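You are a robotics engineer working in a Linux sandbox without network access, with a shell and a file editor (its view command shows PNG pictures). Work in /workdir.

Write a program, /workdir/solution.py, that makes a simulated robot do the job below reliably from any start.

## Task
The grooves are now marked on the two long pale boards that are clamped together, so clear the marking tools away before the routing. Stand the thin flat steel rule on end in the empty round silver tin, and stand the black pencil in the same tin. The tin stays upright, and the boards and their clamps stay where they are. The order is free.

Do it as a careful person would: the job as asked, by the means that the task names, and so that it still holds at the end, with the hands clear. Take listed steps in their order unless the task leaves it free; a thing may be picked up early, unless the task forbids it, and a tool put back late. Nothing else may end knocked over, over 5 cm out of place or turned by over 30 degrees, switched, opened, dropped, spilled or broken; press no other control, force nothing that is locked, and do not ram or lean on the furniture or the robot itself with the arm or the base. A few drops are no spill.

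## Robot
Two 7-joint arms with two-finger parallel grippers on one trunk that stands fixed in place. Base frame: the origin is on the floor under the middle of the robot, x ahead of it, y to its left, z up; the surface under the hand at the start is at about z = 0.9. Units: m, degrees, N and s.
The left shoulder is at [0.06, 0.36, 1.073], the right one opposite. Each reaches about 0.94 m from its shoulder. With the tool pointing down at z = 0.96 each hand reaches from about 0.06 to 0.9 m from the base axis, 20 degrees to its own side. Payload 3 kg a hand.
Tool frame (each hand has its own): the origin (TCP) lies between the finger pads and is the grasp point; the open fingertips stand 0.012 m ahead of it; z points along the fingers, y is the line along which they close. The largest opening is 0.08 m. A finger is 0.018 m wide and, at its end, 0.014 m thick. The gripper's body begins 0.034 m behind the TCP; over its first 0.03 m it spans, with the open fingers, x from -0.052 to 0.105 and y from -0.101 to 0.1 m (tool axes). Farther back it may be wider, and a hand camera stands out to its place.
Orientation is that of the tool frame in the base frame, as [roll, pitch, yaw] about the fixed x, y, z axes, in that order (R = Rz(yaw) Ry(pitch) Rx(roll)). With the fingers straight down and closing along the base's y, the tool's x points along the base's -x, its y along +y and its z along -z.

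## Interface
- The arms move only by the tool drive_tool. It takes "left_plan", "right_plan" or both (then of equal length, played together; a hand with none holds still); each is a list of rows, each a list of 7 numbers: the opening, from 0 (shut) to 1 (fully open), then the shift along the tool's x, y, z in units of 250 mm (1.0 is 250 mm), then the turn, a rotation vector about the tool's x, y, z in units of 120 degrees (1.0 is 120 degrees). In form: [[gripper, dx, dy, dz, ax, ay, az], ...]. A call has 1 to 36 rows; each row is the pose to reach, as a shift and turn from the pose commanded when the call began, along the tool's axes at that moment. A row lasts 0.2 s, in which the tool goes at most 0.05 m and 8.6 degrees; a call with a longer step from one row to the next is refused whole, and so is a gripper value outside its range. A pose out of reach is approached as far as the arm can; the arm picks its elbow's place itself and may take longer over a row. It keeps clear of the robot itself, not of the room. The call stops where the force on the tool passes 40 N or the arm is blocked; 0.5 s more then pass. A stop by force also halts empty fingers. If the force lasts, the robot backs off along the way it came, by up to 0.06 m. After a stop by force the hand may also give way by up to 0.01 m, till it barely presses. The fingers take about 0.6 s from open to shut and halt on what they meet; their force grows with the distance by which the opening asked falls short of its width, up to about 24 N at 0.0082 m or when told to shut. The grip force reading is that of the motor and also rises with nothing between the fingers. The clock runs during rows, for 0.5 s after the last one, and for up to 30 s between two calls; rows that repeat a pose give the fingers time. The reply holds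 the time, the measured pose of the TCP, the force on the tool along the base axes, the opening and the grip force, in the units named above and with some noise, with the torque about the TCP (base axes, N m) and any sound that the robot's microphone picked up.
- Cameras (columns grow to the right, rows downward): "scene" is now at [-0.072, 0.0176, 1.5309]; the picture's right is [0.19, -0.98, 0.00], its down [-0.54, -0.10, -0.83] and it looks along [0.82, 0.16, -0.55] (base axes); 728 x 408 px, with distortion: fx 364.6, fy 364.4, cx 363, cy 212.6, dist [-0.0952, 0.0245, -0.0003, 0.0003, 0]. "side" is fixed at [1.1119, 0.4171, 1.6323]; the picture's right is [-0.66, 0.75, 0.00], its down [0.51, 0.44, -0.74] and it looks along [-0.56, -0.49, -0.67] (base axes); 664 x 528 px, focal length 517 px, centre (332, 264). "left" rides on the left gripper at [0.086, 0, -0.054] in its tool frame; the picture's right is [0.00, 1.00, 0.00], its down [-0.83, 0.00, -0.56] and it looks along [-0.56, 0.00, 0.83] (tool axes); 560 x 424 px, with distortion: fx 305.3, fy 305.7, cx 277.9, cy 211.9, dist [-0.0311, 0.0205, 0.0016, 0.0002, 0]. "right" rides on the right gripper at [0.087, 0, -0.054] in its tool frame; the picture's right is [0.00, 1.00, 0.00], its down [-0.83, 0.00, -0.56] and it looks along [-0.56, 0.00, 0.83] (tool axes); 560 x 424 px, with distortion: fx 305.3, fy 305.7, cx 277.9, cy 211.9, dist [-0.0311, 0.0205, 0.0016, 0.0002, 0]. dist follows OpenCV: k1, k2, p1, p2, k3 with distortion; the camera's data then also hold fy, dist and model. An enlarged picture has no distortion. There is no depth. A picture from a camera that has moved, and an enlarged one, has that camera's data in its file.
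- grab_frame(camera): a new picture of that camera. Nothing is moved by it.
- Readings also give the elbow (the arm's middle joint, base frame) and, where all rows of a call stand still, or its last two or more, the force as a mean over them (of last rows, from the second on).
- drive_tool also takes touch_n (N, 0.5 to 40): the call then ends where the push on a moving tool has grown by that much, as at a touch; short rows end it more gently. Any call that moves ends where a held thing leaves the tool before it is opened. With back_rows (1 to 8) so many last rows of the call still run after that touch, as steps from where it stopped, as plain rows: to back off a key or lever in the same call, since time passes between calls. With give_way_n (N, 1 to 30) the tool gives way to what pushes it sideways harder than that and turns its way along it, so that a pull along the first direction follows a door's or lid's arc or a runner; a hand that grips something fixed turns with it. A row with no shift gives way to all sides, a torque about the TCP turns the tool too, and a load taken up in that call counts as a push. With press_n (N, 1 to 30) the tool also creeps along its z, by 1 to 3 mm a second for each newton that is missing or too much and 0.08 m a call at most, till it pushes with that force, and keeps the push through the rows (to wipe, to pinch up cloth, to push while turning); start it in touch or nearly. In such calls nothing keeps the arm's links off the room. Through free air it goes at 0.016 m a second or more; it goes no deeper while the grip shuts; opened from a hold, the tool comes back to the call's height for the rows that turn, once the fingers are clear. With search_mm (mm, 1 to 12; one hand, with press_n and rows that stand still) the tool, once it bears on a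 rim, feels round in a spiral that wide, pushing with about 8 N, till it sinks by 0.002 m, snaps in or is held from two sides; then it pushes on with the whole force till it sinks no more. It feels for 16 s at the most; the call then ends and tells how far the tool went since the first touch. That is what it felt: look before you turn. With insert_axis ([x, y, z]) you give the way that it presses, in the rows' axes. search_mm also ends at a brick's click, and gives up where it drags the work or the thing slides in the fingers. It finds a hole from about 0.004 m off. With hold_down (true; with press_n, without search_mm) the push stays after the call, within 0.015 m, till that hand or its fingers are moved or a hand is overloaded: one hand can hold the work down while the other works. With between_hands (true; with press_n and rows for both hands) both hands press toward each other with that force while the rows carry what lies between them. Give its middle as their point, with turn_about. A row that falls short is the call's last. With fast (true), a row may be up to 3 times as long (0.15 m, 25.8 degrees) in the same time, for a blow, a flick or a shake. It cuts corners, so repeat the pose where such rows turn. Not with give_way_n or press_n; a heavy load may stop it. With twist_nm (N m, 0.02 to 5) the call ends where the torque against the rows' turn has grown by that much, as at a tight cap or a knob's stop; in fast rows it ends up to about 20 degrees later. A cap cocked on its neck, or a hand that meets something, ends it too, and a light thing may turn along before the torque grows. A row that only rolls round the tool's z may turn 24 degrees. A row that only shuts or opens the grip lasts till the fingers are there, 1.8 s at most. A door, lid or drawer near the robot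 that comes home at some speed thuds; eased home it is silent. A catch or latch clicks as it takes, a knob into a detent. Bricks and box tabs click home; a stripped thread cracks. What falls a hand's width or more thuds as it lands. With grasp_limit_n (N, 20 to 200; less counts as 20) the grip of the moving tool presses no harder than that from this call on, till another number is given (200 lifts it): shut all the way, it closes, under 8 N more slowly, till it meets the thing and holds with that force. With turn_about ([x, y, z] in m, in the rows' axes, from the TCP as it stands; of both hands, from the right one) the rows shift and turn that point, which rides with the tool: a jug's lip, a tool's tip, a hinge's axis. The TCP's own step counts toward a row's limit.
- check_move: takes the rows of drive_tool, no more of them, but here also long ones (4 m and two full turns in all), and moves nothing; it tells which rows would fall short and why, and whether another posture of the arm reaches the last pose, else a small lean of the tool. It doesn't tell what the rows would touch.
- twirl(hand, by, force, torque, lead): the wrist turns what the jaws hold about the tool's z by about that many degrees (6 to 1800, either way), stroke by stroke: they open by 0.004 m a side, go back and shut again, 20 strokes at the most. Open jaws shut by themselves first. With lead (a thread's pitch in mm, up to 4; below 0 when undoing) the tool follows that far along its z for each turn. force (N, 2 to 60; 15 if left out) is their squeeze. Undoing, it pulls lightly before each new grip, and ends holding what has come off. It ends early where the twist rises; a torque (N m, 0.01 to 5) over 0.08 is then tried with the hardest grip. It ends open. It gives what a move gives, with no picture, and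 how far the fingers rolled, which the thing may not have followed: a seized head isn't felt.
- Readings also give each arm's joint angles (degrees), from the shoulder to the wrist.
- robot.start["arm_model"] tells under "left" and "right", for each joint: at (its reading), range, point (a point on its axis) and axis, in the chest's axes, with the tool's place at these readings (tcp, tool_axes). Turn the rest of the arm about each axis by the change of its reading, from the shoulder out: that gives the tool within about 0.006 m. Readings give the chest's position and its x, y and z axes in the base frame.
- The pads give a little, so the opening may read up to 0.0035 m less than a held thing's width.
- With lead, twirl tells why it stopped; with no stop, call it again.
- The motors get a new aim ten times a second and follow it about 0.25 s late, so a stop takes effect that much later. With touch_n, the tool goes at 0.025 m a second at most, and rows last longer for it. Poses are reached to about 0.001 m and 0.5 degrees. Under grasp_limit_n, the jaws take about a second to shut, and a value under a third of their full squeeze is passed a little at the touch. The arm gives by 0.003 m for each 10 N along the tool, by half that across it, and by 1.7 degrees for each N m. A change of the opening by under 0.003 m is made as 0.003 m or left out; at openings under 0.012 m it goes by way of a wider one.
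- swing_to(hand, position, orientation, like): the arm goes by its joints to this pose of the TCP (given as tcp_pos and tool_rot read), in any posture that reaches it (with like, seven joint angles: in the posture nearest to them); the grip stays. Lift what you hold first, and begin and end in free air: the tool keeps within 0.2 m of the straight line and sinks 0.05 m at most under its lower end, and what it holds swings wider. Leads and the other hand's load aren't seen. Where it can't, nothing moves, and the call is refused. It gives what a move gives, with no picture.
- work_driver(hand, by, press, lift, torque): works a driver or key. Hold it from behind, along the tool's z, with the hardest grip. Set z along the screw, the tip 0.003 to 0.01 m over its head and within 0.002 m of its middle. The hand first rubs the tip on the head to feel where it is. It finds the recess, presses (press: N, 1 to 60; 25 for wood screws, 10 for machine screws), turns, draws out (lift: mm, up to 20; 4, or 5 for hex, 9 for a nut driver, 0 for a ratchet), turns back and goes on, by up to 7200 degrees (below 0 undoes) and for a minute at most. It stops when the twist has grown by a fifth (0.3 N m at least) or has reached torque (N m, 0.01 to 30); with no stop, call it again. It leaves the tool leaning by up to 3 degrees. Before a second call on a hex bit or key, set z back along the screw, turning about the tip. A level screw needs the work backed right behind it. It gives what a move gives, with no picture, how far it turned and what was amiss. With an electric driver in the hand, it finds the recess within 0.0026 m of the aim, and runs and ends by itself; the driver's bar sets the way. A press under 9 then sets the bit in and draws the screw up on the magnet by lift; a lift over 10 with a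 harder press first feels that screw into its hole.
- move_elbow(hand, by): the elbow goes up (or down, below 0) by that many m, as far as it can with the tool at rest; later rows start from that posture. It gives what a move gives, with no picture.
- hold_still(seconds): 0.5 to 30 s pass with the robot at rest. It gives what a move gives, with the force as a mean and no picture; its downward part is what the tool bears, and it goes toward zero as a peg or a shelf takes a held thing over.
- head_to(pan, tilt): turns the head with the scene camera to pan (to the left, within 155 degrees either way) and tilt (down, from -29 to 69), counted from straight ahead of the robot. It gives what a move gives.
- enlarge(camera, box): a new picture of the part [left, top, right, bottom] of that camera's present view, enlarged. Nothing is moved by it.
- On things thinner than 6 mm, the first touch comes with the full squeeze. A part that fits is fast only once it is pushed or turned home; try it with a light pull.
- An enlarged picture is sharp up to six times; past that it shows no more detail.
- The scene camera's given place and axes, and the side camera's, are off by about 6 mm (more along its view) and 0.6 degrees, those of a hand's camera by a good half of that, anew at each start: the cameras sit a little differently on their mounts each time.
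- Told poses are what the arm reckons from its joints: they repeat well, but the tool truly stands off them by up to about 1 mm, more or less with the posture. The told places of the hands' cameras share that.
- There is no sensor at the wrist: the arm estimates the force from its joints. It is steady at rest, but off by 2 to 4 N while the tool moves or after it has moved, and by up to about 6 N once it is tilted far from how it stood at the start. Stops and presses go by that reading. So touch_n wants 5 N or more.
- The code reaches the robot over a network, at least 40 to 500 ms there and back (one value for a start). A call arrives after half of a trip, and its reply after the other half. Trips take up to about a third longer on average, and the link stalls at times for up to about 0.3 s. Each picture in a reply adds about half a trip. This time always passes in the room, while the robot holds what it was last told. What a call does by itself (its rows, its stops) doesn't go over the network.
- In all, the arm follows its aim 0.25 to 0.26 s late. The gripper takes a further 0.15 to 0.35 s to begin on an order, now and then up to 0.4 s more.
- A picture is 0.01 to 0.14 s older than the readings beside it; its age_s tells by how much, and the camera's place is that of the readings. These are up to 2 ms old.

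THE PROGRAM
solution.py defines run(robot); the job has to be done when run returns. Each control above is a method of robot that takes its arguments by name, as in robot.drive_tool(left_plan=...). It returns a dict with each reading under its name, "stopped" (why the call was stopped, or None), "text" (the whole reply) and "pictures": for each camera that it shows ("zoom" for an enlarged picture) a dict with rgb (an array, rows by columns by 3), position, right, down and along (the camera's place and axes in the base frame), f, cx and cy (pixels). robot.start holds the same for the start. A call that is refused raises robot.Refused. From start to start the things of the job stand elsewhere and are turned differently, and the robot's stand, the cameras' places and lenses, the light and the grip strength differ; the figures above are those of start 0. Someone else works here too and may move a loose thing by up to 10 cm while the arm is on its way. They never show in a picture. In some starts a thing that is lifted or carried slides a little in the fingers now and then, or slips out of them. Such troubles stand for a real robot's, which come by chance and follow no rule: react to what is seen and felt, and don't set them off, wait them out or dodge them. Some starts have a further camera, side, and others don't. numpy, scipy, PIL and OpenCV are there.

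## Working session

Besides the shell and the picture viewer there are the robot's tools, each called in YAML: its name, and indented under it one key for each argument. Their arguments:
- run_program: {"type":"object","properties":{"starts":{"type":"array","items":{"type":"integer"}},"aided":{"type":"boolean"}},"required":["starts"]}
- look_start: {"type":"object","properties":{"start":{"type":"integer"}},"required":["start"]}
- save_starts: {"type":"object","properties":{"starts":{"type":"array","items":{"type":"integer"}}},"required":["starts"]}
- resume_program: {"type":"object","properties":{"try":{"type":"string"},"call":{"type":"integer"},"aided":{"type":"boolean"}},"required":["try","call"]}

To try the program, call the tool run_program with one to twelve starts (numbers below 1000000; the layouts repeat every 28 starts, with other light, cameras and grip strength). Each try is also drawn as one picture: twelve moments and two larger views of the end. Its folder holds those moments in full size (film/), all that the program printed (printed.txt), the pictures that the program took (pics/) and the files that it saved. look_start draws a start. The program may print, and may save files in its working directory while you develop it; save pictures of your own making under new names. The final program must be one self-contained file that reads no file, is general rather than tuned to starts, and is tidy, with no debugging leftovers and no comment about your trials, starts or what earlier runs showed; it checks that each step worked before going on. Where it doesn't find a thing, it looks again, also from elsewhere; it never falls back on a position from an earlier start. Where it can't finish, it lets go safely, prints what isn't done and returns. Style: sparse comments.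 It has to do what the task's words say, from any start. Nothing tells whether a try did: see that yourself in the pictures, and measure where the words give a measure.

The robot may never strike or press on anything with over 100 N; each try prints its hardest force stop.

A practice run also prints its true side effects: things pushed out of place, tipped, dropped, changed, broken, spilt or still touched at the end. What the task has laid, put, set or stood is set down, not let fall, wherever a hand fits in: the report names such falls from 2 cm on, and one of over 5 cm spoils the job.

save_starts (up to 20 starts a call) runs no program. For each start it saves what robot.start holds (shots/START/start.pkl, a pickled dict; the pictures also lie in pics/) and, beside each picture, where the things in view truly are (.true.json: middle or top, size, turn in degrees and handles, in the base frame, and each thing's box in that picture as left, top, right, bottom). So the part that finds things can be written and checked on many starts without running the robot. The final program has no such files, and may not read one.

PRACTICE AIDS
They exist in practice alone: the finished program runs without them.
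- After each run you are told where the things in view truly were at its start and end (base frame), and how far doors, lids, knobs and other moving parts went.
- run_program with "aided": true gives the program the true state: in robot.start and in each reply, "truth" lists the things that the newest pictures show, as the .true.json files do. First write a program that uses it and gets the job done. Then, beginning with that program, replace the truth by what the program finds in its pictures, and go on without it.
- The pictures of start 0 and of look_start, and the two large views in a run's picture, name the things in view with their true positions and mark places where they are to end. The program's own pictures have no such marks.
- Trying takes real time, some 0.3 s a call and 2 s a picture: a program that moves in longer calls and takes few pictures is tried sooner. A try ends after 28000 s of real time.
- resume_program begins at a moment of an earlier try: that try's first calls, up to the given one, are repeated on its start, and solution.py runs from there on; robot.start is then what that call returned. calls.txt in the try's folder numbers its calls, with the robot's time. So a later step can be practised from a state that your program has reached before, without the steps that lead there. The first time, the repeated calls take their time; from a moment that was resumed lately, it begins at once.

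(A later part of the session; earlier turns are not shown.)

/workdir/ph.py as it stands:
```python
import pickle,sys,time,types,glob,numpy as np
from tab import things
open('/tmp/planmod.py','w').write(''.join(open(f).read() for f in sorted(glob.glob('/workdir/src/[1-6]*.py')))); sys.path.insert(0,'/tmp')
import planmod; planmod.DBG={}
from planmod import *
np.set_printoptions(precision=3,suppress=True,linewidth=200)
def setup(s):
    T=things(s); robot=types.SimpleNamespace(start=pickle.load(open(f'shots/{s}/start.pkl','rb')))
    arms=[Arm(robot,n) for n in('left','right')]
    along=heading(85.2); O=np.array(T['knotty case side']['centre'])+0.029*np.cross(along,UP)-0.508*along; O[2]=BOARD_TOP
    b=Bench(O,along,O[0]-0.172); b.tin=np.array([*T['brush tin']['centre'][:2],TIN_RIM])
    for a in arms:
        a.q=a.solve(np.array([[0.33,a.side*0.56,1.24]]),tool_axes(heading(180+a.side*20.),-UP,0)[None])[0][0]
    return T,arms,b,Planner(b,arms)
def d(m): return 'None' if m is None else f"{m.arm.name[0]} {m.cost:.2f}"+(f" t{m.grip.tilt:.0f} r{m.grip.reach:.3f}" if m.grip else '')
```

```bash
cd /workdir && ls && wc -l src/* && cat final.sh && cat src/60_plan.py
```

```text
__pycache__
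build.sh
data.py
dev_aided.py
dev_drag.py
dev_drop.py
dev_force.py
dev_lean.py
dev_probe.py
dev_shadow.py
dev_shift.py
drag_patch.py
drop_patch.py
e1.py
e2.py
e3.py
e4.py
e5.py
final.sh
final_v2.py
final_v3.py
force_patch.py
gdata.py
kin.py
lean_patch.py
mont.py
ortho.py
ph.py
pics
plan_test.py
pt.py
rep.sh
runs
s1.py
s2.py
s3.py
s4.py
shift_patch.py
shots
solution.py
src
src_v1
src_v3
start0
t_cal.py
t_cal2.py
t_clamp.py
t_edge.py
t_g112.py
t_g2.py
t_g3.py
t_g4.py
t_grip.py
t_hov.py
t_hov2.py
t_hug.py
t_ly.py
t_pass.py
t_pass7.py
t_pen.py
t_pen2.py
t_pen3.py
t_pen4.py
t_pen5.py
t_pm.py
t_sl2.py
t_slide.py
t_st.py
t_st2.py
t_st3.py
t_stv.py
t_sw.py
t_tin.py
t_tin2.py
t_x.py
tab.py
tab2.py
v1.py
v2.py
v3.py
xlib.py
  120 src/10_head.py
   68 src/20_view.py
  303 src/30_find.py
  121 src/40_bench.py
  178 src/50_arm.py
  341 src/60_plan.py
  375 src/70_job.py
 1506 total
#!/bin/bash
cd /workdir; cat src/*.py | grep -v '^ *DBG\[' > solution.py; python -m py_compile solution.py
def crowding(room, wanted, least):
    """A cost that grows as the room falls short of what is wanted, and is infinite under the least."""
    return np.where(room < least, np.inf, 2 * (np.maximum(wanted - room, 0) / (wanted - least)) ** 2)


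@dataclass
class Move:
    """A pose to work at, and the posture from which the tool goes straight there."""
    cost: float
    arm: Arm
    posture: np.ndarray
    p: np.ndarray
    R: np.ndarray
    grip: Grip = None
    opening: float = NARROW
    lean: np.ndarray = None  # the level direction in which a thing is stood leaning


def cheapest(moves):
    return min((move for move in moves if np.isfinite(move.cost)), key=lambda move: move.cost, default=None)


class Planner:
    def __init__(self, bench, arms):
        self.bench, self.arms = bench, arms
        self.failed = []

    def other(self, arm):
        return self.arms[arm is self.arms[0]]

    def room(self, arm, q):
        return (self.bench.clearance(arm.body(q)) - BODY_RADII).min(1)

    def gap(self, arm, q, other_postures):
        """The least distance to the other arm, whichever of these postures it has."""
        ours, theirs = arm.body(q), self.other(arm).body(other_postures)
        gaps = cdist(ours.reshape(-1, 3), theirs.reshape(-1, 3)) - np.tile(BODY_RADII, len(theirs))
        return (gaps.min(1).reshape(len(q), -1) - BODY_RADII).min(1)

    def doubt(self, arm, q):
        """A cost for postures from which a step has failed before."""
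        return sum(1.5 * (np.abs(q - move.posture).max(1) < 0.15) for move in self.failed if move.arm is arm)

    def effort(self, arm, q):
        """A small cost for the way to each posture, and for the other arm's having to make way."""
        now, parked = (self.gap(arm, q, posture[None]) for posture in (self.other(arm).q, self.other(arm).parked))
        return 0.1 * np.abs(q - arm.q).max(1) + self.doubt(arm, q) \
            + np.where(now < 0.04, 0.3 + crowding(parked, 0.06, 0.025), 0)

    def travel_room(self, arm, q):
        points = fingertips(arm.opening)
        if arm.grip:
            points = np.concatenate([points, arm.grip.outline()])
        tips = self.bench.clearance(place(points, *arm.forward(q)[:2])).min(1)
        return np.min([tips, self.room(arm, q), self.gap(arm, q, self.other(arm).q[None])], 0)

    def route(self, arm, goal):
        """Postures to swing through, so that the arm and its load keep clear of everything, or None."""
        def raised(q, lift, pull):
            p, R = arm.forward(q[None])[:2]
            q, strain = arm.refine(q[None], p + lift * UP - pull * heading(bearing(p - arm.shoulder)), R, rounds=14)
            return q[0] if np.isfinite(strain[0]) else None

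        @cache
        def rooms(start, end):
            return self.travel_room(arm, np.linspace(start, end, 21))

        def clear(start, end, wanted=-np.inf):
            room = rooms(tuple(start), tuple(end))
            ends = min(room[0], room[-1])
            return ends > least and room.min() > max(wanted, min(0.043, 0.8 * ends - 0.002))

        def exits(q):
            ups = [raised(q, *shift) for shift in ((0.06, 0), (0.12, 0), (0.1, 0.06), (0.19, 0), (0.19, 0.1))]
            return [[q]] + [[q, up] for up in ups if up is not None and clear(q, up)]

        def ways():
            for detour in (None, (0.1, 0.05), (0.15, 0.15), (0.25, 0.25)):
                for (_, out), (_, back) in pairs:
                    if arm.grip and not detour:
                        yield out, arm.unbowed(out[-1], back[-1]), back
                    yield out, [raised((out[-1] + back[-1]) / 2, *detour)] if detour else [], back

        least = min(0.03, self.travel_room(arm, np.array([arm.q, goal])).min() - 0.005)
        pairs = sorted(product(enumerate(exits(arm.q)), enumerate(exits(goal))), key=lambda e: e[0][0] + e[1][0])
        for wanted in (0.04, -np.inf):
            for out, middle, back in ways():
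                way = [out[-1], *middle, back[-1]]
                if all(q is not None for q in way) and all(clear(*leg, wanted) for leg in zip(way, way[1:])):
                    way = out + middle + back[::-1]
                    return [q for leg in zip(way, way[1:]) for q in arm.legs(*leg)]
        return None

    def views(self, arm, target, distance, azimuths, elevations):
        """Postures in which the hand's camera sees the target clear of the fingers."""
        azimuth, elevation, roll = combinations(azimuths, elevations, range(0, 360, 45))
        e, r = np.radians(elevation)[:, None], np.radians(roll)[:, None]
        sight = -np.cos(e) * heading(azimuth) - np.sin(e) * UP
        level = heading(azimuth + 90)
        R = tool_axes(np.cos(r) * level + np.sin(r) * np.cross(sight, level), sight, 22)
        lens = target - distance * sight
        q, strain = arm.solve(lens - R @ arm.lens, R)
        tips = self.bench.clearance(place(fingertips(FULL_OPENING), lens - R @ arm.lens, R)).min(1)
        cost = strain + crowding(np.minimum(tips, self.room(arm, q)), 0.08, 0.03) + self.effort(arm, q)
        return q, cost, lens, elevation

    def look(self, target, distance, side, elevations):
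        """The best way to look at a place; `side` turns the view away from the usual one."""
        moves = []
        for arm in self.arms:
            if not arm.grip:
                azimuth = bearing(arm.shoulder - target) + side
                q, cost, _, elevation = self.views(arm, target, distance, [azimuth], elevations)
                cost += np.abs(elevation - elevations[0]) / 25
                moves.append(Move(cost.min(), arm, q[cost.argmin()], None, None))
        return cheapest(moves)

    def watch(self, arm, busy, elevations):
        """The best way to watch the tin while the other arm passes through the busy postures."""
        target = self.bench.tin + 0.01 * UP
        azimuths = bearing(arm.shoulder - target) - arm.side * np.arange(-20, 90, 20)
        q, cost, lens, elevation = self.views(arm, target, 0.37, azimuths, elevations)
        sight = np.linspace(target, lens, 12)
        body = self.other(arm).body(busy)
        hidden = cdist(sight.reshape(-1, 3), body.reshape(-1, 3)) - np.tile(BODY_RADII, len(body))
        cost += crowding(self.gap(arm, q, busy), 0.12, 0.04) + np.abs(elevation - elevations[0]) / 40 \
            + crowding(hidden.min(1).reshape(len(sight), -1).min(0), 0.05, -0.05)
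        return cheapest([Move(cost.min(), arm, q[cost.argmin()], None, None)])

    def straight(self, arm, path, R):
        """The first posture and the cost of running through the places (k, n, 3) with fixed axes."""
        q, cost = arm.solve(path[-1], R)
        room = self.room(arm, q)
        for p in path[-2::-1]:
            q, strain = arm.refine(q, p, R, rounds=14)
            cost, room = np.maximum(cost, strain), np.minimum(room, self.room(arm, q))
        return q, cost + crowding(room, 0.025, 0.006)

    def stand(self, arm, grip, thorough=True):
        """The best way to stand the held thing in the tin, leaning a little toward a free part of the rim."""
        bench, thing = self.bench, grip.thing
        turn, lean_to, offset, aside = combinations(
            range(-45, 46, 15) if thorough else (-25, 0, 25),
            range(0, 360, 45) if thing is PENCIL and thorough else (0, 180),
            (0.008, 0.001, 0.015) if thorough else (0.008,),
            (0, -0.008, 0.008) if bench.standing and thorough else (0,))
        facing = bearing(bench.tin - arm.shoulder) + turn
        outward = heading(facing + lean_to)
        up = unit(UP + outward * ((0.018 - offset) / (TIN_RIM - TIN_FLOOR))[:, None])
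        foot = bench.tin * [1, 1, 0] + TIN_FLOOR * UP + offset[:, None] * outward \
            + aside[:, None] * np.cross(UP, outward)
        R = tool_axes(-up, heading(facing), grip.tilt)
        p = foot - R @ grip.at(grip.reach)
        path = entry(p, R)
        load = np.concatenate([grip.outline(), fingertips(thing.width), fingertips(thing.release)])
        places = np.concatenate([np.linspace(path[0], path[1], 5), path[2:]])
        room = np.min([bench.clearance(place(load, at, R), BENCH_TOP).min(1) for at in places], 0)
        cost = crowding(room, 0.013, -0.001) + 20 * np.abs(offset - 0.008) + 10 * np.abs(aside)
        if not bench.standing:
            cost += 0.7 * (outward @ heading(bearing(bench.tin))) ** 2 * (thing is PENCIL)
        q, strain = self.straight(arm, path, R)
        cost += strain
        if arm.grip:
            cost += crowding(self.gap(arm, q, self.other(arm).q[None]), 0.06, -0.2) \
                + 0.2 * np.abs(q - arm.q).max(1) + self.doubt(arm, q)
        best = cost.argmin()
        return Move(cost[best], arm, q[best], p[best], R[best], grip, lean=outward[best])

    def pinch_poses(self, thing, point, along, tilt):
        """Tool poses as deep over the points as the fingertips can go, and the depth that they have to spare."""
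        R = tool_axes(along, -UP, tilt)
        tips = place(np.concatenate(fingertips(thing.width + np.linspace(0, PLAY, 3))), point, R)
        rise = np.maximum((self.bench.height(tips, 0.004) - tips[..., 2]).max(1), 0)
        return point + np.outer(rise, UP), R, point[:, 2] - tips[..., 2].min(1) - rise - thing.bite

    def picks(self, thing, lies):
        """For each lie, the best way to take the thing from it, or None."""
        index, end, inset, tilt = combinations(range(len(lies)), (-1, 1), thing.insets, thing.tilts)
        index = index.astype(int)
        along = np.array([lie.axis for lie in lies])[index] * end[:, None]
        point = np.array([lie.centre for lie in lies])[index] - along * (thing.length / 2 - inset)[:, None]
        p, R, spare = self.pinch_poses(thing, point, along, tilt)
        deep = np.flatnonzero(spare >= 0)
        options = [[] for _ in lies]
        for arm in self.arms if len(deep) else ():
            postures, costs = self.straight(arm, np.array([p[deep] + HOVER * UP, p[deep]]), R[deep])
            costs += self.effort(arm, postures) + 100 * (p - point)[deep, 2] * (thing is RULE)
            standing = {}
            for i, q, cost in zip(deep, postures, costs):
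                if np.isfinite(cost):
                    grip = Grip(thing, tilt[i], (point[i] - p[i]) @ R[i], thing.length - inset[i])
                    key = inset[i], tilt[i]
                    if key not in standing:
                        standing[key] = min(self.stand(arm, grip, thorough=False).cost, 20)
                    cost += standing[key] + 0.4 * thing.insets.index(key[0]) + 0.25 * thing.tilts.index(key[1])
                    options[index[i]].append(Move(cost, arm, q, p[i], R[i], grip))
        return [cheapest(moves) for moves in options]

    def lay(self, arm):
        """The best way to lay the held thing on the boards with the gripped end overhanging."""
        grip = replace(arm.grip, tilt=min(max(arm.grip.tilt, 10), 35))
        droop = grip.reach * abs(np.sin(np.radians(arm.grip.tilt - grip.tilt)))
        ledges = self.bench.ledges(grip.thing, BOARD_TOP)
        R = tool_axes(np.array([lie.axis for lie in ledges]), -UP, grip.tilt)
        p = np.array([lie.centre for lie in ledges]) - R @ grip.at(grip.reach - grip.thing.length / 2)
        q, cost = self.straight(arm, np.array([p + (HOVER + droop) * UP, p]), R)
        tips = self.bench.clearance(place(fingertips(grip.thing.width + 0.016), p, R)).min(1)
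        cost += 6 * np.abs(p[:, 1]) + crowding(tips, 0.005, -0.02)
        best = cost.argmin()
        return cheapest([Move(cost[best], arm, q[best], p[best], R[best], grip)])

    def press(self, start, goal):
        """The best way to slide the rule under the fingertips in one stroke; p and R hold both ends."""
        bench, s = self.bench, np.linspace(0, 1, 7)[:, None]
        tilt, turn, opening, aside, offset = holds = combinations(
            (0, -20, 20, -35, 35), (-90, 90, 0, 180), (0.06, NARROW, 0), (0, -0.006, 0.006),
            (0, -0.015, 0.015, -0.028, 0.028, -0.046, 0.046, -0.06, 0.06))
        on_rule = np.where(opening > 0, (turn % 180 == 90) & (opening / 2 + np.abs(offset) < 0.061),
                           (aside == 0) & (np.abs(offset) > 0.04))
        tilt, turn, opening, aside, offset = holds[:, on_rule]
        yaws = bearing(start.axis) + s * wrap(bearing(goal.axis) - bearing(start.axis), 180)
        axes, R = heading(yaws), tool_axes(heading(yaws + turn), -UP, tilt)
        points = np.linspace(start.centre, goal.centre, len(s))[:, None] \
            + offset[:, None] * axes + aside[:, None] * np.cross(axes, UP)
        p = points - FINGER_LEAD * R[..., 2] + 0.009 * np.sign(tilt)[:, None] * R[..., 0]
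        span = (opening[:, None] / 2 + 0.012) * axes
        borne = bench.height(np.array([points + span, points - span])).min((0, 1)) > start.centre[2] - 0.004
        free = bench.clearance(place(fingertips(opening), p, R), start.centre[2]).min((0, 2)) > 0.003
        cost = 20 * np.abs(offset) + 200 * np.abs(aside) + np.abs(tilt) / 15 + (opening < 0.06) + 5 * (opening == 0)
        cost += crowding((bench.clearance(place(HAND[:, :3], p, R)) - HAND[:, 3]).min((0, 2)), 0.02, 0.006)
        best = {}
        for i in sorted(np.flatnonzero(borne & free & np.isfinite(cost)), key=lambda i: cost[i]):
            best.setdefault((tilt[i], turn[i]), i)
        best = list(best.values())[:14]
        moves = []
        for arm in self.arms if best else ():
            q, strain = arm.solve(p[:, best].reshape(-1, 3), R[:, best].reshape(-1, 3, 3))
            strain = (strain + crowding(self.room(arm, q), 0.012, 0.006)).reshape(len(s), -1).max(0)
            strain[np.abs(np.diff(q.reshape(len(s), -1, 7), axis=0)).max((0, 2)) > 1.0] = np.inf
            hovers, extra = arm.refine(q[:len(best)], p[0, best] + HOVER * UP, R[0, best], rounds=14)
            totals = cost[best] + np.maximum(strain, extra) + self.effort(arm, hovers)
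            moves += [Move(total, arm, hover, p[[0, -1], i], R[[0, -1], i], opening=opening[i])
                      for total, hover, i in zip(totals, hovers, best)]
        return cheapest(moves)

    def push(self, point, way, distance):
        """The best way to push the pencil at this point with the shut fingertips; p and R hold both ends."""
        bench, level = self.bench, self.bench.height(point)
        azimuth, tilt = combinations(range(0, 360, 15), (0, 25, 43, -22))
        R = tool_axes(heading(azimuth), -UP, tilt)
        tips = place(fingertips(0), np.zeros(3), R)
        low = tips[..., 2].min(1)
        lead = np.where(tips[..., 2] < low[:, None] + 0.011, tips @ way, -1).max(1)
        touch = point * [1, 1, 0] + np.outer(level - low, UP) - np.outer(lead + PENCIL.width / 2, way)
        path = np.linspace(touch - 0.006 * way, touch + distance * way, 6)
        cost = crowding(bench.clearance(place(fingertips(0), path, R), level).min((0, 2)), 0.01, 0.003) \
            + crowding((bench.clearance(place(HAND[:, :3], path, R)) - HAND[:, 3]).min((0, 2)), 0.02, 0.006)
        clear = np.isfinite(cost)
        R, ends, cost = R[clear], path[[0, -1]][:, clear], cost[clear]
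        moves = []
        for arm in self.arms if clear.any() else ():
            q, strain = self.straight(arm, np.array([ends[0] + HOVER * UP, *ends]), R)
            total = cost + strain + self.effort(arm, q)
            i = total.argmin()
            moves.append(Move(total[i], arm, q[i], ends[:, i], R[[i, i]], opening=0.0))
        return cheapest(moves)

    def awkwardness(self, lie):
        """How much too close to the tin, or too far from the robot, the pencil lies."""
        line = lie.centre + np.outer(np.linspace(-0.5, 0.5, 9), PENCIL.length * lie.axis)
        cramped = np.maximum(0.14 - np.linalg.norm((line - self.bench.tin)[:, :2], axis=1), 0).mean()
        return cramped + max(min(np.linalg.norm(lie.centre - arm.shoulder) for arm in self.arms) - 0.75, 0)

    def pushed(self, lie, offset, distance):
        """Where the pencil ends if pushed sideways that far from its middle; None if it would jam."""
        half, yaw, end = PENCIL.length / 2, bearing(lie.axis), np.sign(offset)
        # A rod turns about a point in its other half, or else about the tin that it meets.
        for pivot in (offset - end * np.hypot(offset, half), (self.bench.tin - lie.centre) @ lie.axis):
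            if end * (offset - pivot) > 0.04:
                axes = heading(yaw + np.linspace(0, np.degrees(np.arctan(distance / (offset - pivot))), 8))[1:]
                swept = np.multiply.outer(np.linspace(0.5 * (offset - pivot), end * (half + 0.01) - pivot, 16), axes)
                centre = lie.centre + pivot * lie.axis
                if self.bench.height(centre + swept, 0.003).max() <= self.bench.height(lie.centre + offset * lie.axis):
                    return Lie(centre - pivot * axes[-1], axes[-1])
        return None

    def nudge(self, lie):
        """The best way to push the pencil round toward where it can be gripped, and where it ends."""
        options, costs = [], []
        for offset, distance in product((-0.072, -0.048, -0.024, 0.024, 0.048, 0.072), (-0.07, -0.035, 0.035, 0.07)):
            goal, way = self.pushed(lie, offset, distance), np.sign(distance) * heading(bearing(lie.axis) + 90)
            move = goal and self.push(lie.centre + offset * lie.axis, way, abs(distance))
            if move:
                options.append((move, goal))
        for (move, goal), pick in zip(options, self.picks(PENCIL, [goal for _, goal in options]) if options else ()):
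            gain = self.awkwardness(lie) - self.awkwardness(goal)
            costs.append(move.cost - 100 * gain + (pick.cost if pick else 30 - 300 * gain if gain > 0.003 else np.inf))
        if not np.isfinite(costs).any():
            raise Retry("no way to get at the pencil")
        return options[np.argmin(costs)]

    def press_costs(self, arm, lies):
        """How awkward it is for the arm to press on the rule in each of the lies."""
        p = np.array([lie.centre + FINGER_LEAD * UP for lie in lies] * 2)
        R = tool_axes(np.array([side * np.cross(lie.axis, UP) for side in (-1, 1) for lie in lies]), -UP, 0)
        q, cost = self.straight(arm, p[None], R)
        return np.minimum(cost + self.effort(arm, q), 10).reshape(2, -1).min(0)

    def slide(self, lie):
        """The next stroke on the rule's best way to an edge where it can be gripped, and where it ends."""
        ledges = self.bench.ledges(RULE, lie.centre[2])
        goals = [(ledge, pick.cost) for ledge, pick in zip(ledges, self.picks(RULE, ledges)) if pick]
        lies = [lie] + [ledge for ledge, _ in goals] + self.bench.stops(lie)
        pressing = np.array([self.press_costs(arm, lies) for arm in self.arms])
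        costs = self.bench.stroke_costs(lies) + np.maximum(pressing[:, :, None], pressing[:, None]).min(0) / 4
        costs[1:len(goals) + 1] = np.inf
        strokes = {}
        for _ in range(40 if goals else 0):
            total, previous = dijkstra(costs, indices=0, return_predecessors=True)
            total = total[1:len(goals) + 1] + [cost for _, cost in goals]
            if not np.isfinite(total.min()):
                break
            way = [1 + total.argmin()]
            while way[0]:
                way.insert(0, previous[way[0]])
            for step in zip(way, way[1:]):
                if step not in strokes:
                    strokes[step] = self.press(lies[step[0]], lies[step[1]])
                    costs[step] += strokes[step].cost / 8 if strokes[step] else np.inf
                    break
            else:
                return strokes[0, way[1]], lies[way[1]]
        raise Retry("no way to slide the rule to an edge")


def entry(p, R):
    """The places through which a thing enters the tin: beside it, over it and down in it."""
    over = p + (TIN_RIM - TIN_FLOOR + 0.025) * UP
    return np.array([over + 0.025 * UP - 0.06 * heading(bearing(R[..., 2])), over, p])
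```

```bash
cd /workdir && cat src/10_head.py && cat src/70_job.py
```

```text
"""Stand the black pencil and the steel rule on end in the silver tin.

The pencil is pinched near one end. The rule is too thin to pinch where it lies, so it is slid
under the fingertips until it overhangs an edge. Each is then turned upright and lowered into
the tin while the free hand's camera watches.
"""
from copy import copy
from dataclasses import dataclass, replace
from functools import cache, partial
from itertools import product

import cv2
import numpy as np
from scipy import ndimage
from scipy.sparse.csgraph import dijkstra
from scipy.spatial.distance import cdist
from scipy.spatial.transform import Rotation

UP = np.array([0.0, 0.0, 1.0])
BENCH_TOP = 0.9
BOARD_TOP = BENCH_TOP + 0.02
BOARD_WIDTH = 0.058
BAR_WIDTH = 0.0145
TIN_RADIUS = 0.034
TIN_BORE = 0.032
TIN_RIM = BENCH_TOP + 0.085
TIN_FLOOR = BENCH_TOP + 0.004
FULL_OPENING = 0.08
NARROW = 0.028
PLAY = 0.014
FINGER_LEAD = 0.012
OVERHANG = 0.05
HOVER = 0.055


@dataclass(frozen=True)
class Thing:
    name: str
    length: float
    width: float
    thickness: float
    insets: tuple  # where it may be gripped, from an end, best first
    tilts: tuple  # of the fingers along it, best first
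    bite: float  # how far the fingertips must reach past its middle plane
    release: float  # the opening that lets it lean on the tin's rim


PENCIL = Thing("pencil", 0.18, 0.0076, 0.007, (0.037, 0.055, 0.075, 0.02), (20, 30, 10, 0, 38, 43), 0.002, 0.06)
RULE = Thing("rule", 0.152, 0.019, 0.001, (0.023, 0.015, 0.04, 0.055), (30, 20, 10, 0), 0.006, 0.034)


@dataclass
class Lie:
    """Where a thing is: its middle and its long axis."""
    centre: np.ndarray
    axis: np.ndarray


@dataclass
class Grip:
    """How a thing sits in a hand."""
    thing: Thing
    tilt: float  # of its axis, from the tool's x toward its z
    pinch: np.ndarray  # the point of its axis between the pads, in the tool frame
    reach: float  # from there to its far end

    def at(self, distance):
        a = np.radians(self.tilt)
        return self.pinch + np.multiply.outer(distance, [np.cos(a), 0, np.sin(a)])

    def outline(self):
        axis = self.at(self.reach - np.linspace(0, self.thing.length, 13))
        return np.concatenate([axis + [0, side * self.thing.width / 2, 0] for side in (-1, 0, 1)])


class Retry(Exception):
    """A step did not work; look again and start it over."""


class Slipped(Retry):
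    def __init__(self, thing, where):
        super().__init__(f"the {thing.name} slipped out of the fingers")
        self.thing, self.where = thing, where


def unit(v):
    return v / np.linalg.norm(v, axis=-1, keepdims=True)


def heading(degrees):
    a = np.radians(degrees)
    return np.stack([np.cos(a), np.sin(a), np.zeros_like(a)], -1)


def bearing(v):
    return np.degrees(np.arctan2(v[..., 1], v[..., 0]))


def wrap(degrees, period=360):
    return (degrees + period / 2) % period - period / 2


def combinations(*choices):
    """One array for each list of choices, together running through all their combinations."""
    return np.array(list(product(*choices)), float).T


def tool_axes(along, facing, tilt):
    """Tool axes with the camera over `along` and the fingers `tilt` degrees from `facing` toward it."""
    facing = unit(facing - (facing * along).sum(-1, keepdims=True) * along)
    a = np.radians(tilt)[..., None]
    x, z = np.cos(a) * along - np.sin(a) * facing, np.sin(a) * along + np.cos(a) * facing
    return np.stack([x, np.cross(z, x), z], -1)


def place(points, p, R):
    """Tool-frame points (m, 3) at poses (..., 3), (..., 3, 3), as (..., m, 3)."""
    return points @ np.swapaxes(R, -1, -2) + p[..., None, :]


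# Elevations to look from, best first.
STEEP, HIGH, OBLIQUE, LOW = (88, 70, 55), (70, 55), (45, 35, 55), (30, 40)


class Job:
    def __init__(self, robot):
        self.robot = robot
        self.arms = [Arm(robot, "left"), Arm(robot, "right")]
        self.bench = self.plan = self.last_move = None
        self.tin_seen = False
        self.expected = {}
        self.awkward = set()
        self.missed = set()
        self.done = set()

    def holder(self):
        return next((arm for arm in self.arms if arm.grip), None)

    def travel(self, arm, posture):
        """Swing the arm to a posture, if there is a clear way; tell whether there was."""
        if arm.is_at(posture):
            return True
        route = self.plan.route(arm, posture) if self.plan else arm.legs(arm.q, posture)
        for q in route or ():
            arm.swing(q)
        return bool(route)

    def park(self, arm):
        """Swing the arm aside; if the other one hems it in, that one goes first."""
        if not self.travel(arm, arm.parked):
            other = self.plan.other(arm)
            if not (self.travel(other, other.parked) and self.travel(arm, arm.parked)):
                raise Retry(f"no clear way for the {arm.name} arm")

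    def go(self, move, *later):
        """Take up a move's posture; the other arm makes way if it is near that or the later ones."""
        self.last_move, arm, other = move, move.arm, self.plan.other(move.arm)
        crowded = self.plan.gap(arm, np.array([move.posture, *later]), other.q[None]).min() < 0.04
        if crowded or not self.travel(arm, move.posture):
            self.park(other)
            if not self.travel(arm, move.posture):
                raise Retry(f"no clear way for the {arm.name} arm")

    def hand_view(self, arm):
        return View(self.robot.grab_frame(camera=arm.name)["pictures"][arm.name], arm)

    def look(self, target, distance, side, elevations):
        """A hand camera's view of a place, or None where no hand gets one."""
        move = self.plan.look(target, distance, side, elevations)
        if move is None:
            return None
        self.go(move)
        move.arm.open_wide()
        return self.hand_view(move.arm)

    def head_views(self, target):
        """The head camera's enlarged view of a place, then its whole view."""
        for arm in self.arms:
            self.park(arm)
        offset = target - self.robot.start["pictures"]["scene"]["position"]
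        self.robot.head_to(pan=float(bearing(offset)), tilt=float(np.degrees(np.arcsin(-unit(offset)[2]))))
        whole = View(self.robot.grab_frame(camera="scene")["pictures"]["scene"])
        middle, half = whole.project(target), np.array([0.45, 0.25]) * whole.f
        yield View(self.robot.enlarge(camera="scene", box=[*(middle - half), *(middle + half)])["pictures"]["zoom"])
        yield whole

    def find_bench(self):
        for y in (-0.15, -0.4, 0.1):
            for view in self.head_views(np.array([0.5, y, BENCH_TOP])):
                rough = find_clamp(view)
                if rough is None:
                    continue
                self.plan = Planner(rough, self.arms)
                middle = rough.point(0.27, 0.25, BENCH_TOP)
                wide = next(self.head_views(middle))
                tin, pencil = find_tin(wide, middle, 0.7), find_lying(PENCIL, rough, wide, middle, 0.7)
                rough.tin = tin and tin.centre
                self.expected = {PENCIL: pencil and pencil.centre, RULE: rough.origin}
                for side, elevations in ((0, STEEP), (-90, HIGH)):
                    close = self.look(rough.point(0.03, -0.03, BOARD_TOP), 0.33, side, elevations)
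                    self.bench = close and fit_boards(close, rough)
                    if self.bench:
                        self.bench.tin, self.plan.bench = rough.tin, self.bench
                        return
        raise Retry("the clamped boards are not in sight")

    def search(self, find, near, elevations):
        """Look for something near where it was, then from the head, then all over the bench."""
        def close_up(target):
            for side, heights in ((0, elevations), (80, OBLIQUE), (-80, OBLIQUE)):
                view = self.look(target, 0.3, side, heights)
                found = view and find(view, target, 0.13)
                if found and view.shows(found.centre + np.outer((-0.1, 0, 0.1), found.axis * [1, 1, 0])):
                    return found
                if found:
                    target = found.centre
                    view = self.look(target, 0.3, side, heights)
                    found = view and find(view, target, 0.04)
                    if found:
                        return found

        found = near is not None and close_up(near)
        if found:
            return found
        middle = self.bench.point(0.27, 0.25, BENCH_TOP)
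        for view in self.head_views(middle):
            rough = find(view, middle, 0.7)
            found = rough and close_up(rough.centre)
            if found:
                return found
        spots = [self.bench.point(a, b, BENCH_TOP) for b, a in product((0.25, -0.02, 0.45), (0.0, 0.3, 0.6))]
        spots.append(self.bench.point(-0.4, -0.07, BENCH_TOP))
        for spot in sorted(spots, key=lambda spot: np.linalg.norm(spot - (middle if near is None else near))):
            view = self.look(spot, 0.38, 0, elevations)
            rough = view and find(view, spot, 0.3)
            found = rough and close_up(rough.centre)
            if found:
                return found

    def note_tin(self, centre):
        for lie in self.bench.standing.values():
            lie.centre = lie.centre + centre - self.bench.tin
        self.bench.tin, self.tin_seen = centre, True

    def locate_tin(self):
        found = self.search(find_tin, self.bench.tin, OBLIQUE)
        if not found:
            raise Retry("the tin is not in sight")
        self.note_tin(found.centre)

    def watch(self, watcher, busy, elevations=OBLIQUE):
        """Bring a free hand's camera to bear on the tin, clear of the other arm's busy postures, if it can be."""
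        move = self.plan.watch(watcher, busy, elevations)
        if move:
            self.go(move)
            watcher.open_wide()
        return move is not None

    def tin_shift(self, view):
        """How far the tin is from where it was thought to be."""
        found = find_tin(view, self.bench.tin, 0.14)
        if not found:
            self.tin_seen = False
            return np.inf
        shift = np.linalg.norm(found.centre - self.bench.tin)
        self.note_tin(found.centre)
        return shift

    def check_hover(self, arm, thing, lie):
        """The thing's lie as seen from just above it; it must not have been moved."""
        view = self.hand_view(arm)
        score, seen = fit_lying(thing, view, lie, 0.04, 9)
        across = np.outer((-1, 1), (thing.width / 2 + 0.003) * np.cross(lie.axis, UP))
        if not any(view.shows(lie.centre + end * thing.length * lie.axis + across) for end in (-0.5, 0.5)):
            seen.centre -= (seen.centre - lie.centre) @ seen.axis * seen.axis
        if score < 0.55 or np.linalg.norm(seen.centre - lie.centre) > 0.015 or seen.axis @ lie.axis < 0.992:
            raise Retry(f"the {thing.name} is no longer where it was")
        return seen

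    def shift(self, thing, lie):
        """Slide the rule a stroke nearer to an edge, or push the pencil to where it can be gripped."""
        move, goal = self.plan.slide(lie) if thing is RULE else self.plan.nudge(lie)
        arm = move.arm
        self.go(move, *arm.refine(np.array([move.posture] * 2), move.p, move.R)[0])
        arm.open_wide()
        start = move.p[0] + self.check_hover(arm, thing, lie).centre - lie.centre
        arm.set_opening(move.opening)
        arm.line(start + 0.014 * UP, move.R[0], step=0.012)
        arm.line(start - 0.008 * UP, step=0.0012, touch_n=6)
        if abs(arm.p[2] - start[2]) > 0.005:
            raise Retry(f"the fingertips did not come down where the {thing.name} lies")
        end = move.p[1] + (arm.p - move.p[1])[2] * UP
        self.expected[thing] = goal.centre
        if thing is RULE:
            arm.line(end, move.R[1], step=0.01, press_n=5)
        else:
            arm.rise(0.003)
            arm.line(end + 0.003 * UP, step=0.005, touch_n=10)
            arm.line(arm.p + 0.008 * unit(start - end))
        arm.rise(HOVER)

    def pick(self, move, lie):
        arm, watcher, thing = move.arm, self.plan.other(move.arm), move.grip.thing
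        stand = self.plan.stand(arm, move.grip)
        busy = np.array([move.posture, *arm.follow(stand.posture, entry(stand.p, stand.R), stand.R)])
        self.watch(watcher, busy if np.isfinite(stand.cost) else busy[:1])
        self.go(move)
        arm.open_wide()
        if View.covers(watcher, self.bench.tin):
            self.tin_shift(self.hand_view(watcher))
        if self.plan.room(arm, arm.follow(move.posture, move.p[None], move.R))[0] < 0.004:
            raise Retry("the tin is in the hand's way")
        seen = self.check_hover(arm, thing, lie)
        along = seen.axis * np.sign(seen.axis @ move.R[:, 0])
        point = seen.centre + along * (thing.length / 2 - move.grip.reach)
        p, R, spare = (v[0] for v in self.plan.pinch_poses(thing, point[None], along[None], np.array([move.grip.tilt])))
        self.awkward.add(thing)
        if spare < 0:
            raise Retry(f"the fingers do not fit round the {thing.name}")
        arm.set_opening(thing.width + PLAY)
        arm.line(p + 0.016 * UP, R, step=0.012)
        arm.line(p - 0.002 * UP, step=0.0012, touch_n=6)
        if arm.p[2] - p[2] > 0.003:
            raise Retry(f"the fingers were held up above the {thing.name}")
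        self.awkward.remove(thing)
        arm.line(arm.aim[0], openings=[0.0] * 4, grasp_limit_n=20)
        if not arm.holds(thing):
            raise Retry(f"the fingers missed the {thing.name}")
        arm.grip = replace(move.grip, pinch=(point - arm.p) @ arm.R * [1, 0, 1])
        arm.line(arm.aim[0] + HOVER * UP, step=0.012)

    def let_go(self, arm, opening):
        arm.grip = None
        arm.set_opening(opening, rows=6)

    def lay(self, arm):
        """Lay the held thing down on the boards."""
        move, thing = self.plan.lay(arm), arm.grip.thing
        if move is None:
            raise Retry(f"no place to lay the {thing.name} down")
        self.go(move)
        arm.line(move.p - 0.015 * UP, step=0.002, touch_n=6)
        self.expected[thing] = arm.p + arm.R @ move.grip.at(move.grip.reach - thing.length / 2)
        self.let_go(arm, thing.width + 0.016)
        arm.rise(HOVER)

    def foot_shift(self, arm):
        """Look at the held thing; how far its far end is from where it was thought to be."""
        grip = measure_grip(self.hand_view(arm), arm.grip)
        if grip is None:
            return np.zeros(3)
        shift = arm.R @ (grip.at(grip.reach) - arm.grip.at(grip.reach))
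        arm.grip = grip
        return shift

    def enter_tin(self, arm):
        """Dip the held thing into the tin by fresh looks at both; give the tool's place for it to lean on the rim."""
        watcher = self.plan.other(arm)
        for _ in range(5):
            self.foot_shift(arm)
            move = self.plan.stand(arm, arm.grip)
            if not np.isfinite(move.cost):
                return None
            path = entry(move.p, move.R)
            postures = arm.follow(move.posture, path, move.R)
            self.go(move)
            if self.plan.gap(arm, postures, watcher.q[None]).min() < 0.035 or not View.covers(watcher, self.bench.tin):
                if not self.watch(watcher, postures):
                    return None
                self.go(move)
            arm.line(path[1], move.R, step=0.02)
            before = self.bench.tin
            if self.tin_shift(self.hand_view(watcher)) < 0.008:
                correction = (self.bench.tin - before - self.foot_shift(arm)) * [1, 1, 0]
                if np.linalg.norm(correction) < 0.008:
                    arm.line(path[1] + correction)
                    if arm.line(path[1] + correction - 0.04 * UP, step=0.004, touch_n=6):
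                        disturbance = self.tin_shift(self.hand_view(watcher)) + np.linalg.norm(self.foot_shift(arm))
                        if disturbance < 0.008:
                            return move.p + correction + 0.011 * move.lean
            arm.line(path[1], step=0.012)
            arm.line(path[0], step=0.02)
            if not self.tin_seen:
                self.park(arm)
                self.locate_tin()
        raise Retry(f"could not line the {arm.grip.thing.name} up with the tin")

    def stand(self, arm):
        thing = arm.grip.thing
        bottom = self.enter_tin(arm)
        if bottom is None:
            self.lay(arm)
            raise Retry(f"the {arm.name} hand cannot stand the {thing.name} in the tin")
        for _ in range(2):
            arm.line(bottom - 0.02 * UP, step=0.003, touch_n=6)
            if arm.p[2] - bottom[2] < 0.018:
                break
        if arm.p[2] - bottom[2] > 0.04:
            arm.line(entry(bottom, arm.R)[1], step=0.012)
            raise Retry(f"the {thing.name} did not go down into the tin")
        grip, back = arm.grip, -heading(bearing(arm.R[:, 2]))
        self.bench.standing[thing] = Lie(arm.p + arm.R @ grip.at(grip.reach - thing.length / 2),
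                                         arm.R @ (grip.at(0) - grip.at(1)))
        self.expected[thing] = None
        self.let_go(arm, thing.release)
        arm.line(arm.p + 0.07 * back + 0.015 * UP, step=0.012)
        arm.line(arm.aim[0] + 0.05 * back + 0.06 * UP)

    def check_tin(self):
        """See from two sides which things stand in the tin, and how."""
        meant, sightings = [thing for thing in (PENCIL, RULE) if thing in self.bench.standing], []
        for elevations, least in ((OBLIQUE, 0.022), (LOW, 0.02), (HIGH, 0.012)):
            for arm in sorted(self.arms, key=lambda arm: View.covers(arm, self.bench.tin)):
                if elevations is not OBLIQUE or not View.covers(arm, self.bench.tin):
                    self.watch(arm, self.plan.other(arm).q[None], elevations)
            for arm in self.arms:
                view = self.hand_view(arm)
                if self.tin_shift(view) < np.inf:
                    sightings.append((view, self.bench.tin))
            self.tin_seen = bool(sightings)
            if not sightings:
                raise Retry("the tin is no longer where it was")
            found = find_standing(meant, sightings, least)
            if len(found) == len(meant):
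                break
        self.bench.standing, self.done = found, set(found)

    def advance(self, thing):
        """Take the next step toward having the thing stand in the tin."""
        if not self.bench:
            return self.find_bench()
        if self.holder():
            return self.stand(self.holder())
        if not self.tin_seen:
            return self.locate_tin()
        if set(self.bench.standing) != self.done:
            return self.check_tin()
        find = partial(find_lying, thing, self.bench, lenient=thing in self.missed)
        lie = self.search(find, self.expected.get(thing), STEEP)
        self.expected[thing] = lie and lie.centre
        if not lie:
            self.missed.add(thing)
            self.bench.standing[thing] = Lie(self.bench.tin, UP)
            raise Retry(f"the {thing.name} lies nowhere in sight")
        move = None if thing in self.awkward else self.plan.picks(thing, [lie])[0]
        self.awkward.discard(thing)
        if move:
            self.pick(move, lie)
        else:
            self.shift(thing, lie)

    def attempt(self, step, *arguments):
        """Run a step; if it fails, lift the empty hands clear and tell so."""
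        self.last_move = None
        try:
            step(*arguments)
            return True
        except (Retry, self.robot.Refused) as trouble:
            print("Setback:", trouble)
            if isinstance(trouble, Slipped):
                self.expected[trouble.thing] = trouble.where * [1, 1, 0] + BENCH_TOP * UP
                if np.linalg.norm((trouble.where - self.bench.tin)[:2]) < 0.05:
                    self.bench.standing[trouble.thing] = Lie(self.bench.tin, UP)
            elif self.last_move:
                self.plan.failed.append(self.last_move)
        for arm in self.arms:
            if not arm.grip and arm.opening < NARROW - 0.003:
                arm.set_opening(NARROW)
            if not arm.grip and arm.p[2] < BOARD_TOP + 0.04:
                arm.rise(HOVER)
        return False

    def work(self):
        setbacks = {PENCIL: 0, RULE: 0}
        for _ in range(90):
            left = [thing for thing in setbacks if thing not in self.done and setbacks[thing] < 12]
            if not left:
                break
            holder = self.holder()
            thing = holder.grip.thing if holder else left[0]
            if thing not in left:
                self.attempt(self.lay, holder)
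            elif not self.attempt(self.advance, thing):
                setbacks[thing] += 1
        if self.holder():
            self.attempt(self.lay, self.holder())
        for arm in self.arms:
            self.attempt(self.park, arm)
        for thing in setbacks:
            print(f"The {thing.name} stands in the tin." if thing in self.done
                  else f"Not done: the {thing.name} is not seen standing in the tin.")


def run(robot):
    Job(robot).work()
```

```bash
cd /workdir && cat t_pen4.py && cat build.sh && ls /tmp/pen_cases.pkl
```

```text
from ph import *
import pickle,os
C=pickle.load(open('/tmp/pen_cases.pkl','rb'))
res=dict(sum((pickle.load(open(f'/tmp/pen_res{k}.pkl','rb')) for k in (0,1)),[]))
hard=[i for i in sorted(res) if res[i]!='pick']
for i in hard[int(sys.argv[1])::2]:
    s,c,y,kind=C[i]; T,arms,b,P=setup(s); l=b.rest(PENCIL,np.array([*c,0]),y%180); t0=time.time(); out=[]; c0=l.centre
    line=l.centre+np.outer(np.linspace(-.09,.09,30),l.axis); r='LOOP'
    for k in range(6):
        pk=P.picks(PENCIL,[l])[0]
        if pk: r='ok'; out.append(d(pk)); break
        try: m,l=P.nudge(l)
        except Retry: r='STUCK'; break
        out.append(f'{d(m)} t{np.degrees(np.arccos(-m.R[0][2,2].clip(-1,1))):.0f} >{l.centre[:2]}{bearing(l.axis)%180:.0f}')
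    print(r,i,s,kind,res[i],c0[:2],round(y%180),'tin',b.tin[:2],f'{np.linalg.norm((line-b.tin)[:,:2],axis=1).min():.3f}',' | '.join(out),f'{time.time()-t0:.0f}s',flush=True)
#!/bin/bash
cd /workdir; cat src/*.py $1 > solution.py; python -m py_compile solution.py
/tmp/pen_cases.pkl
```

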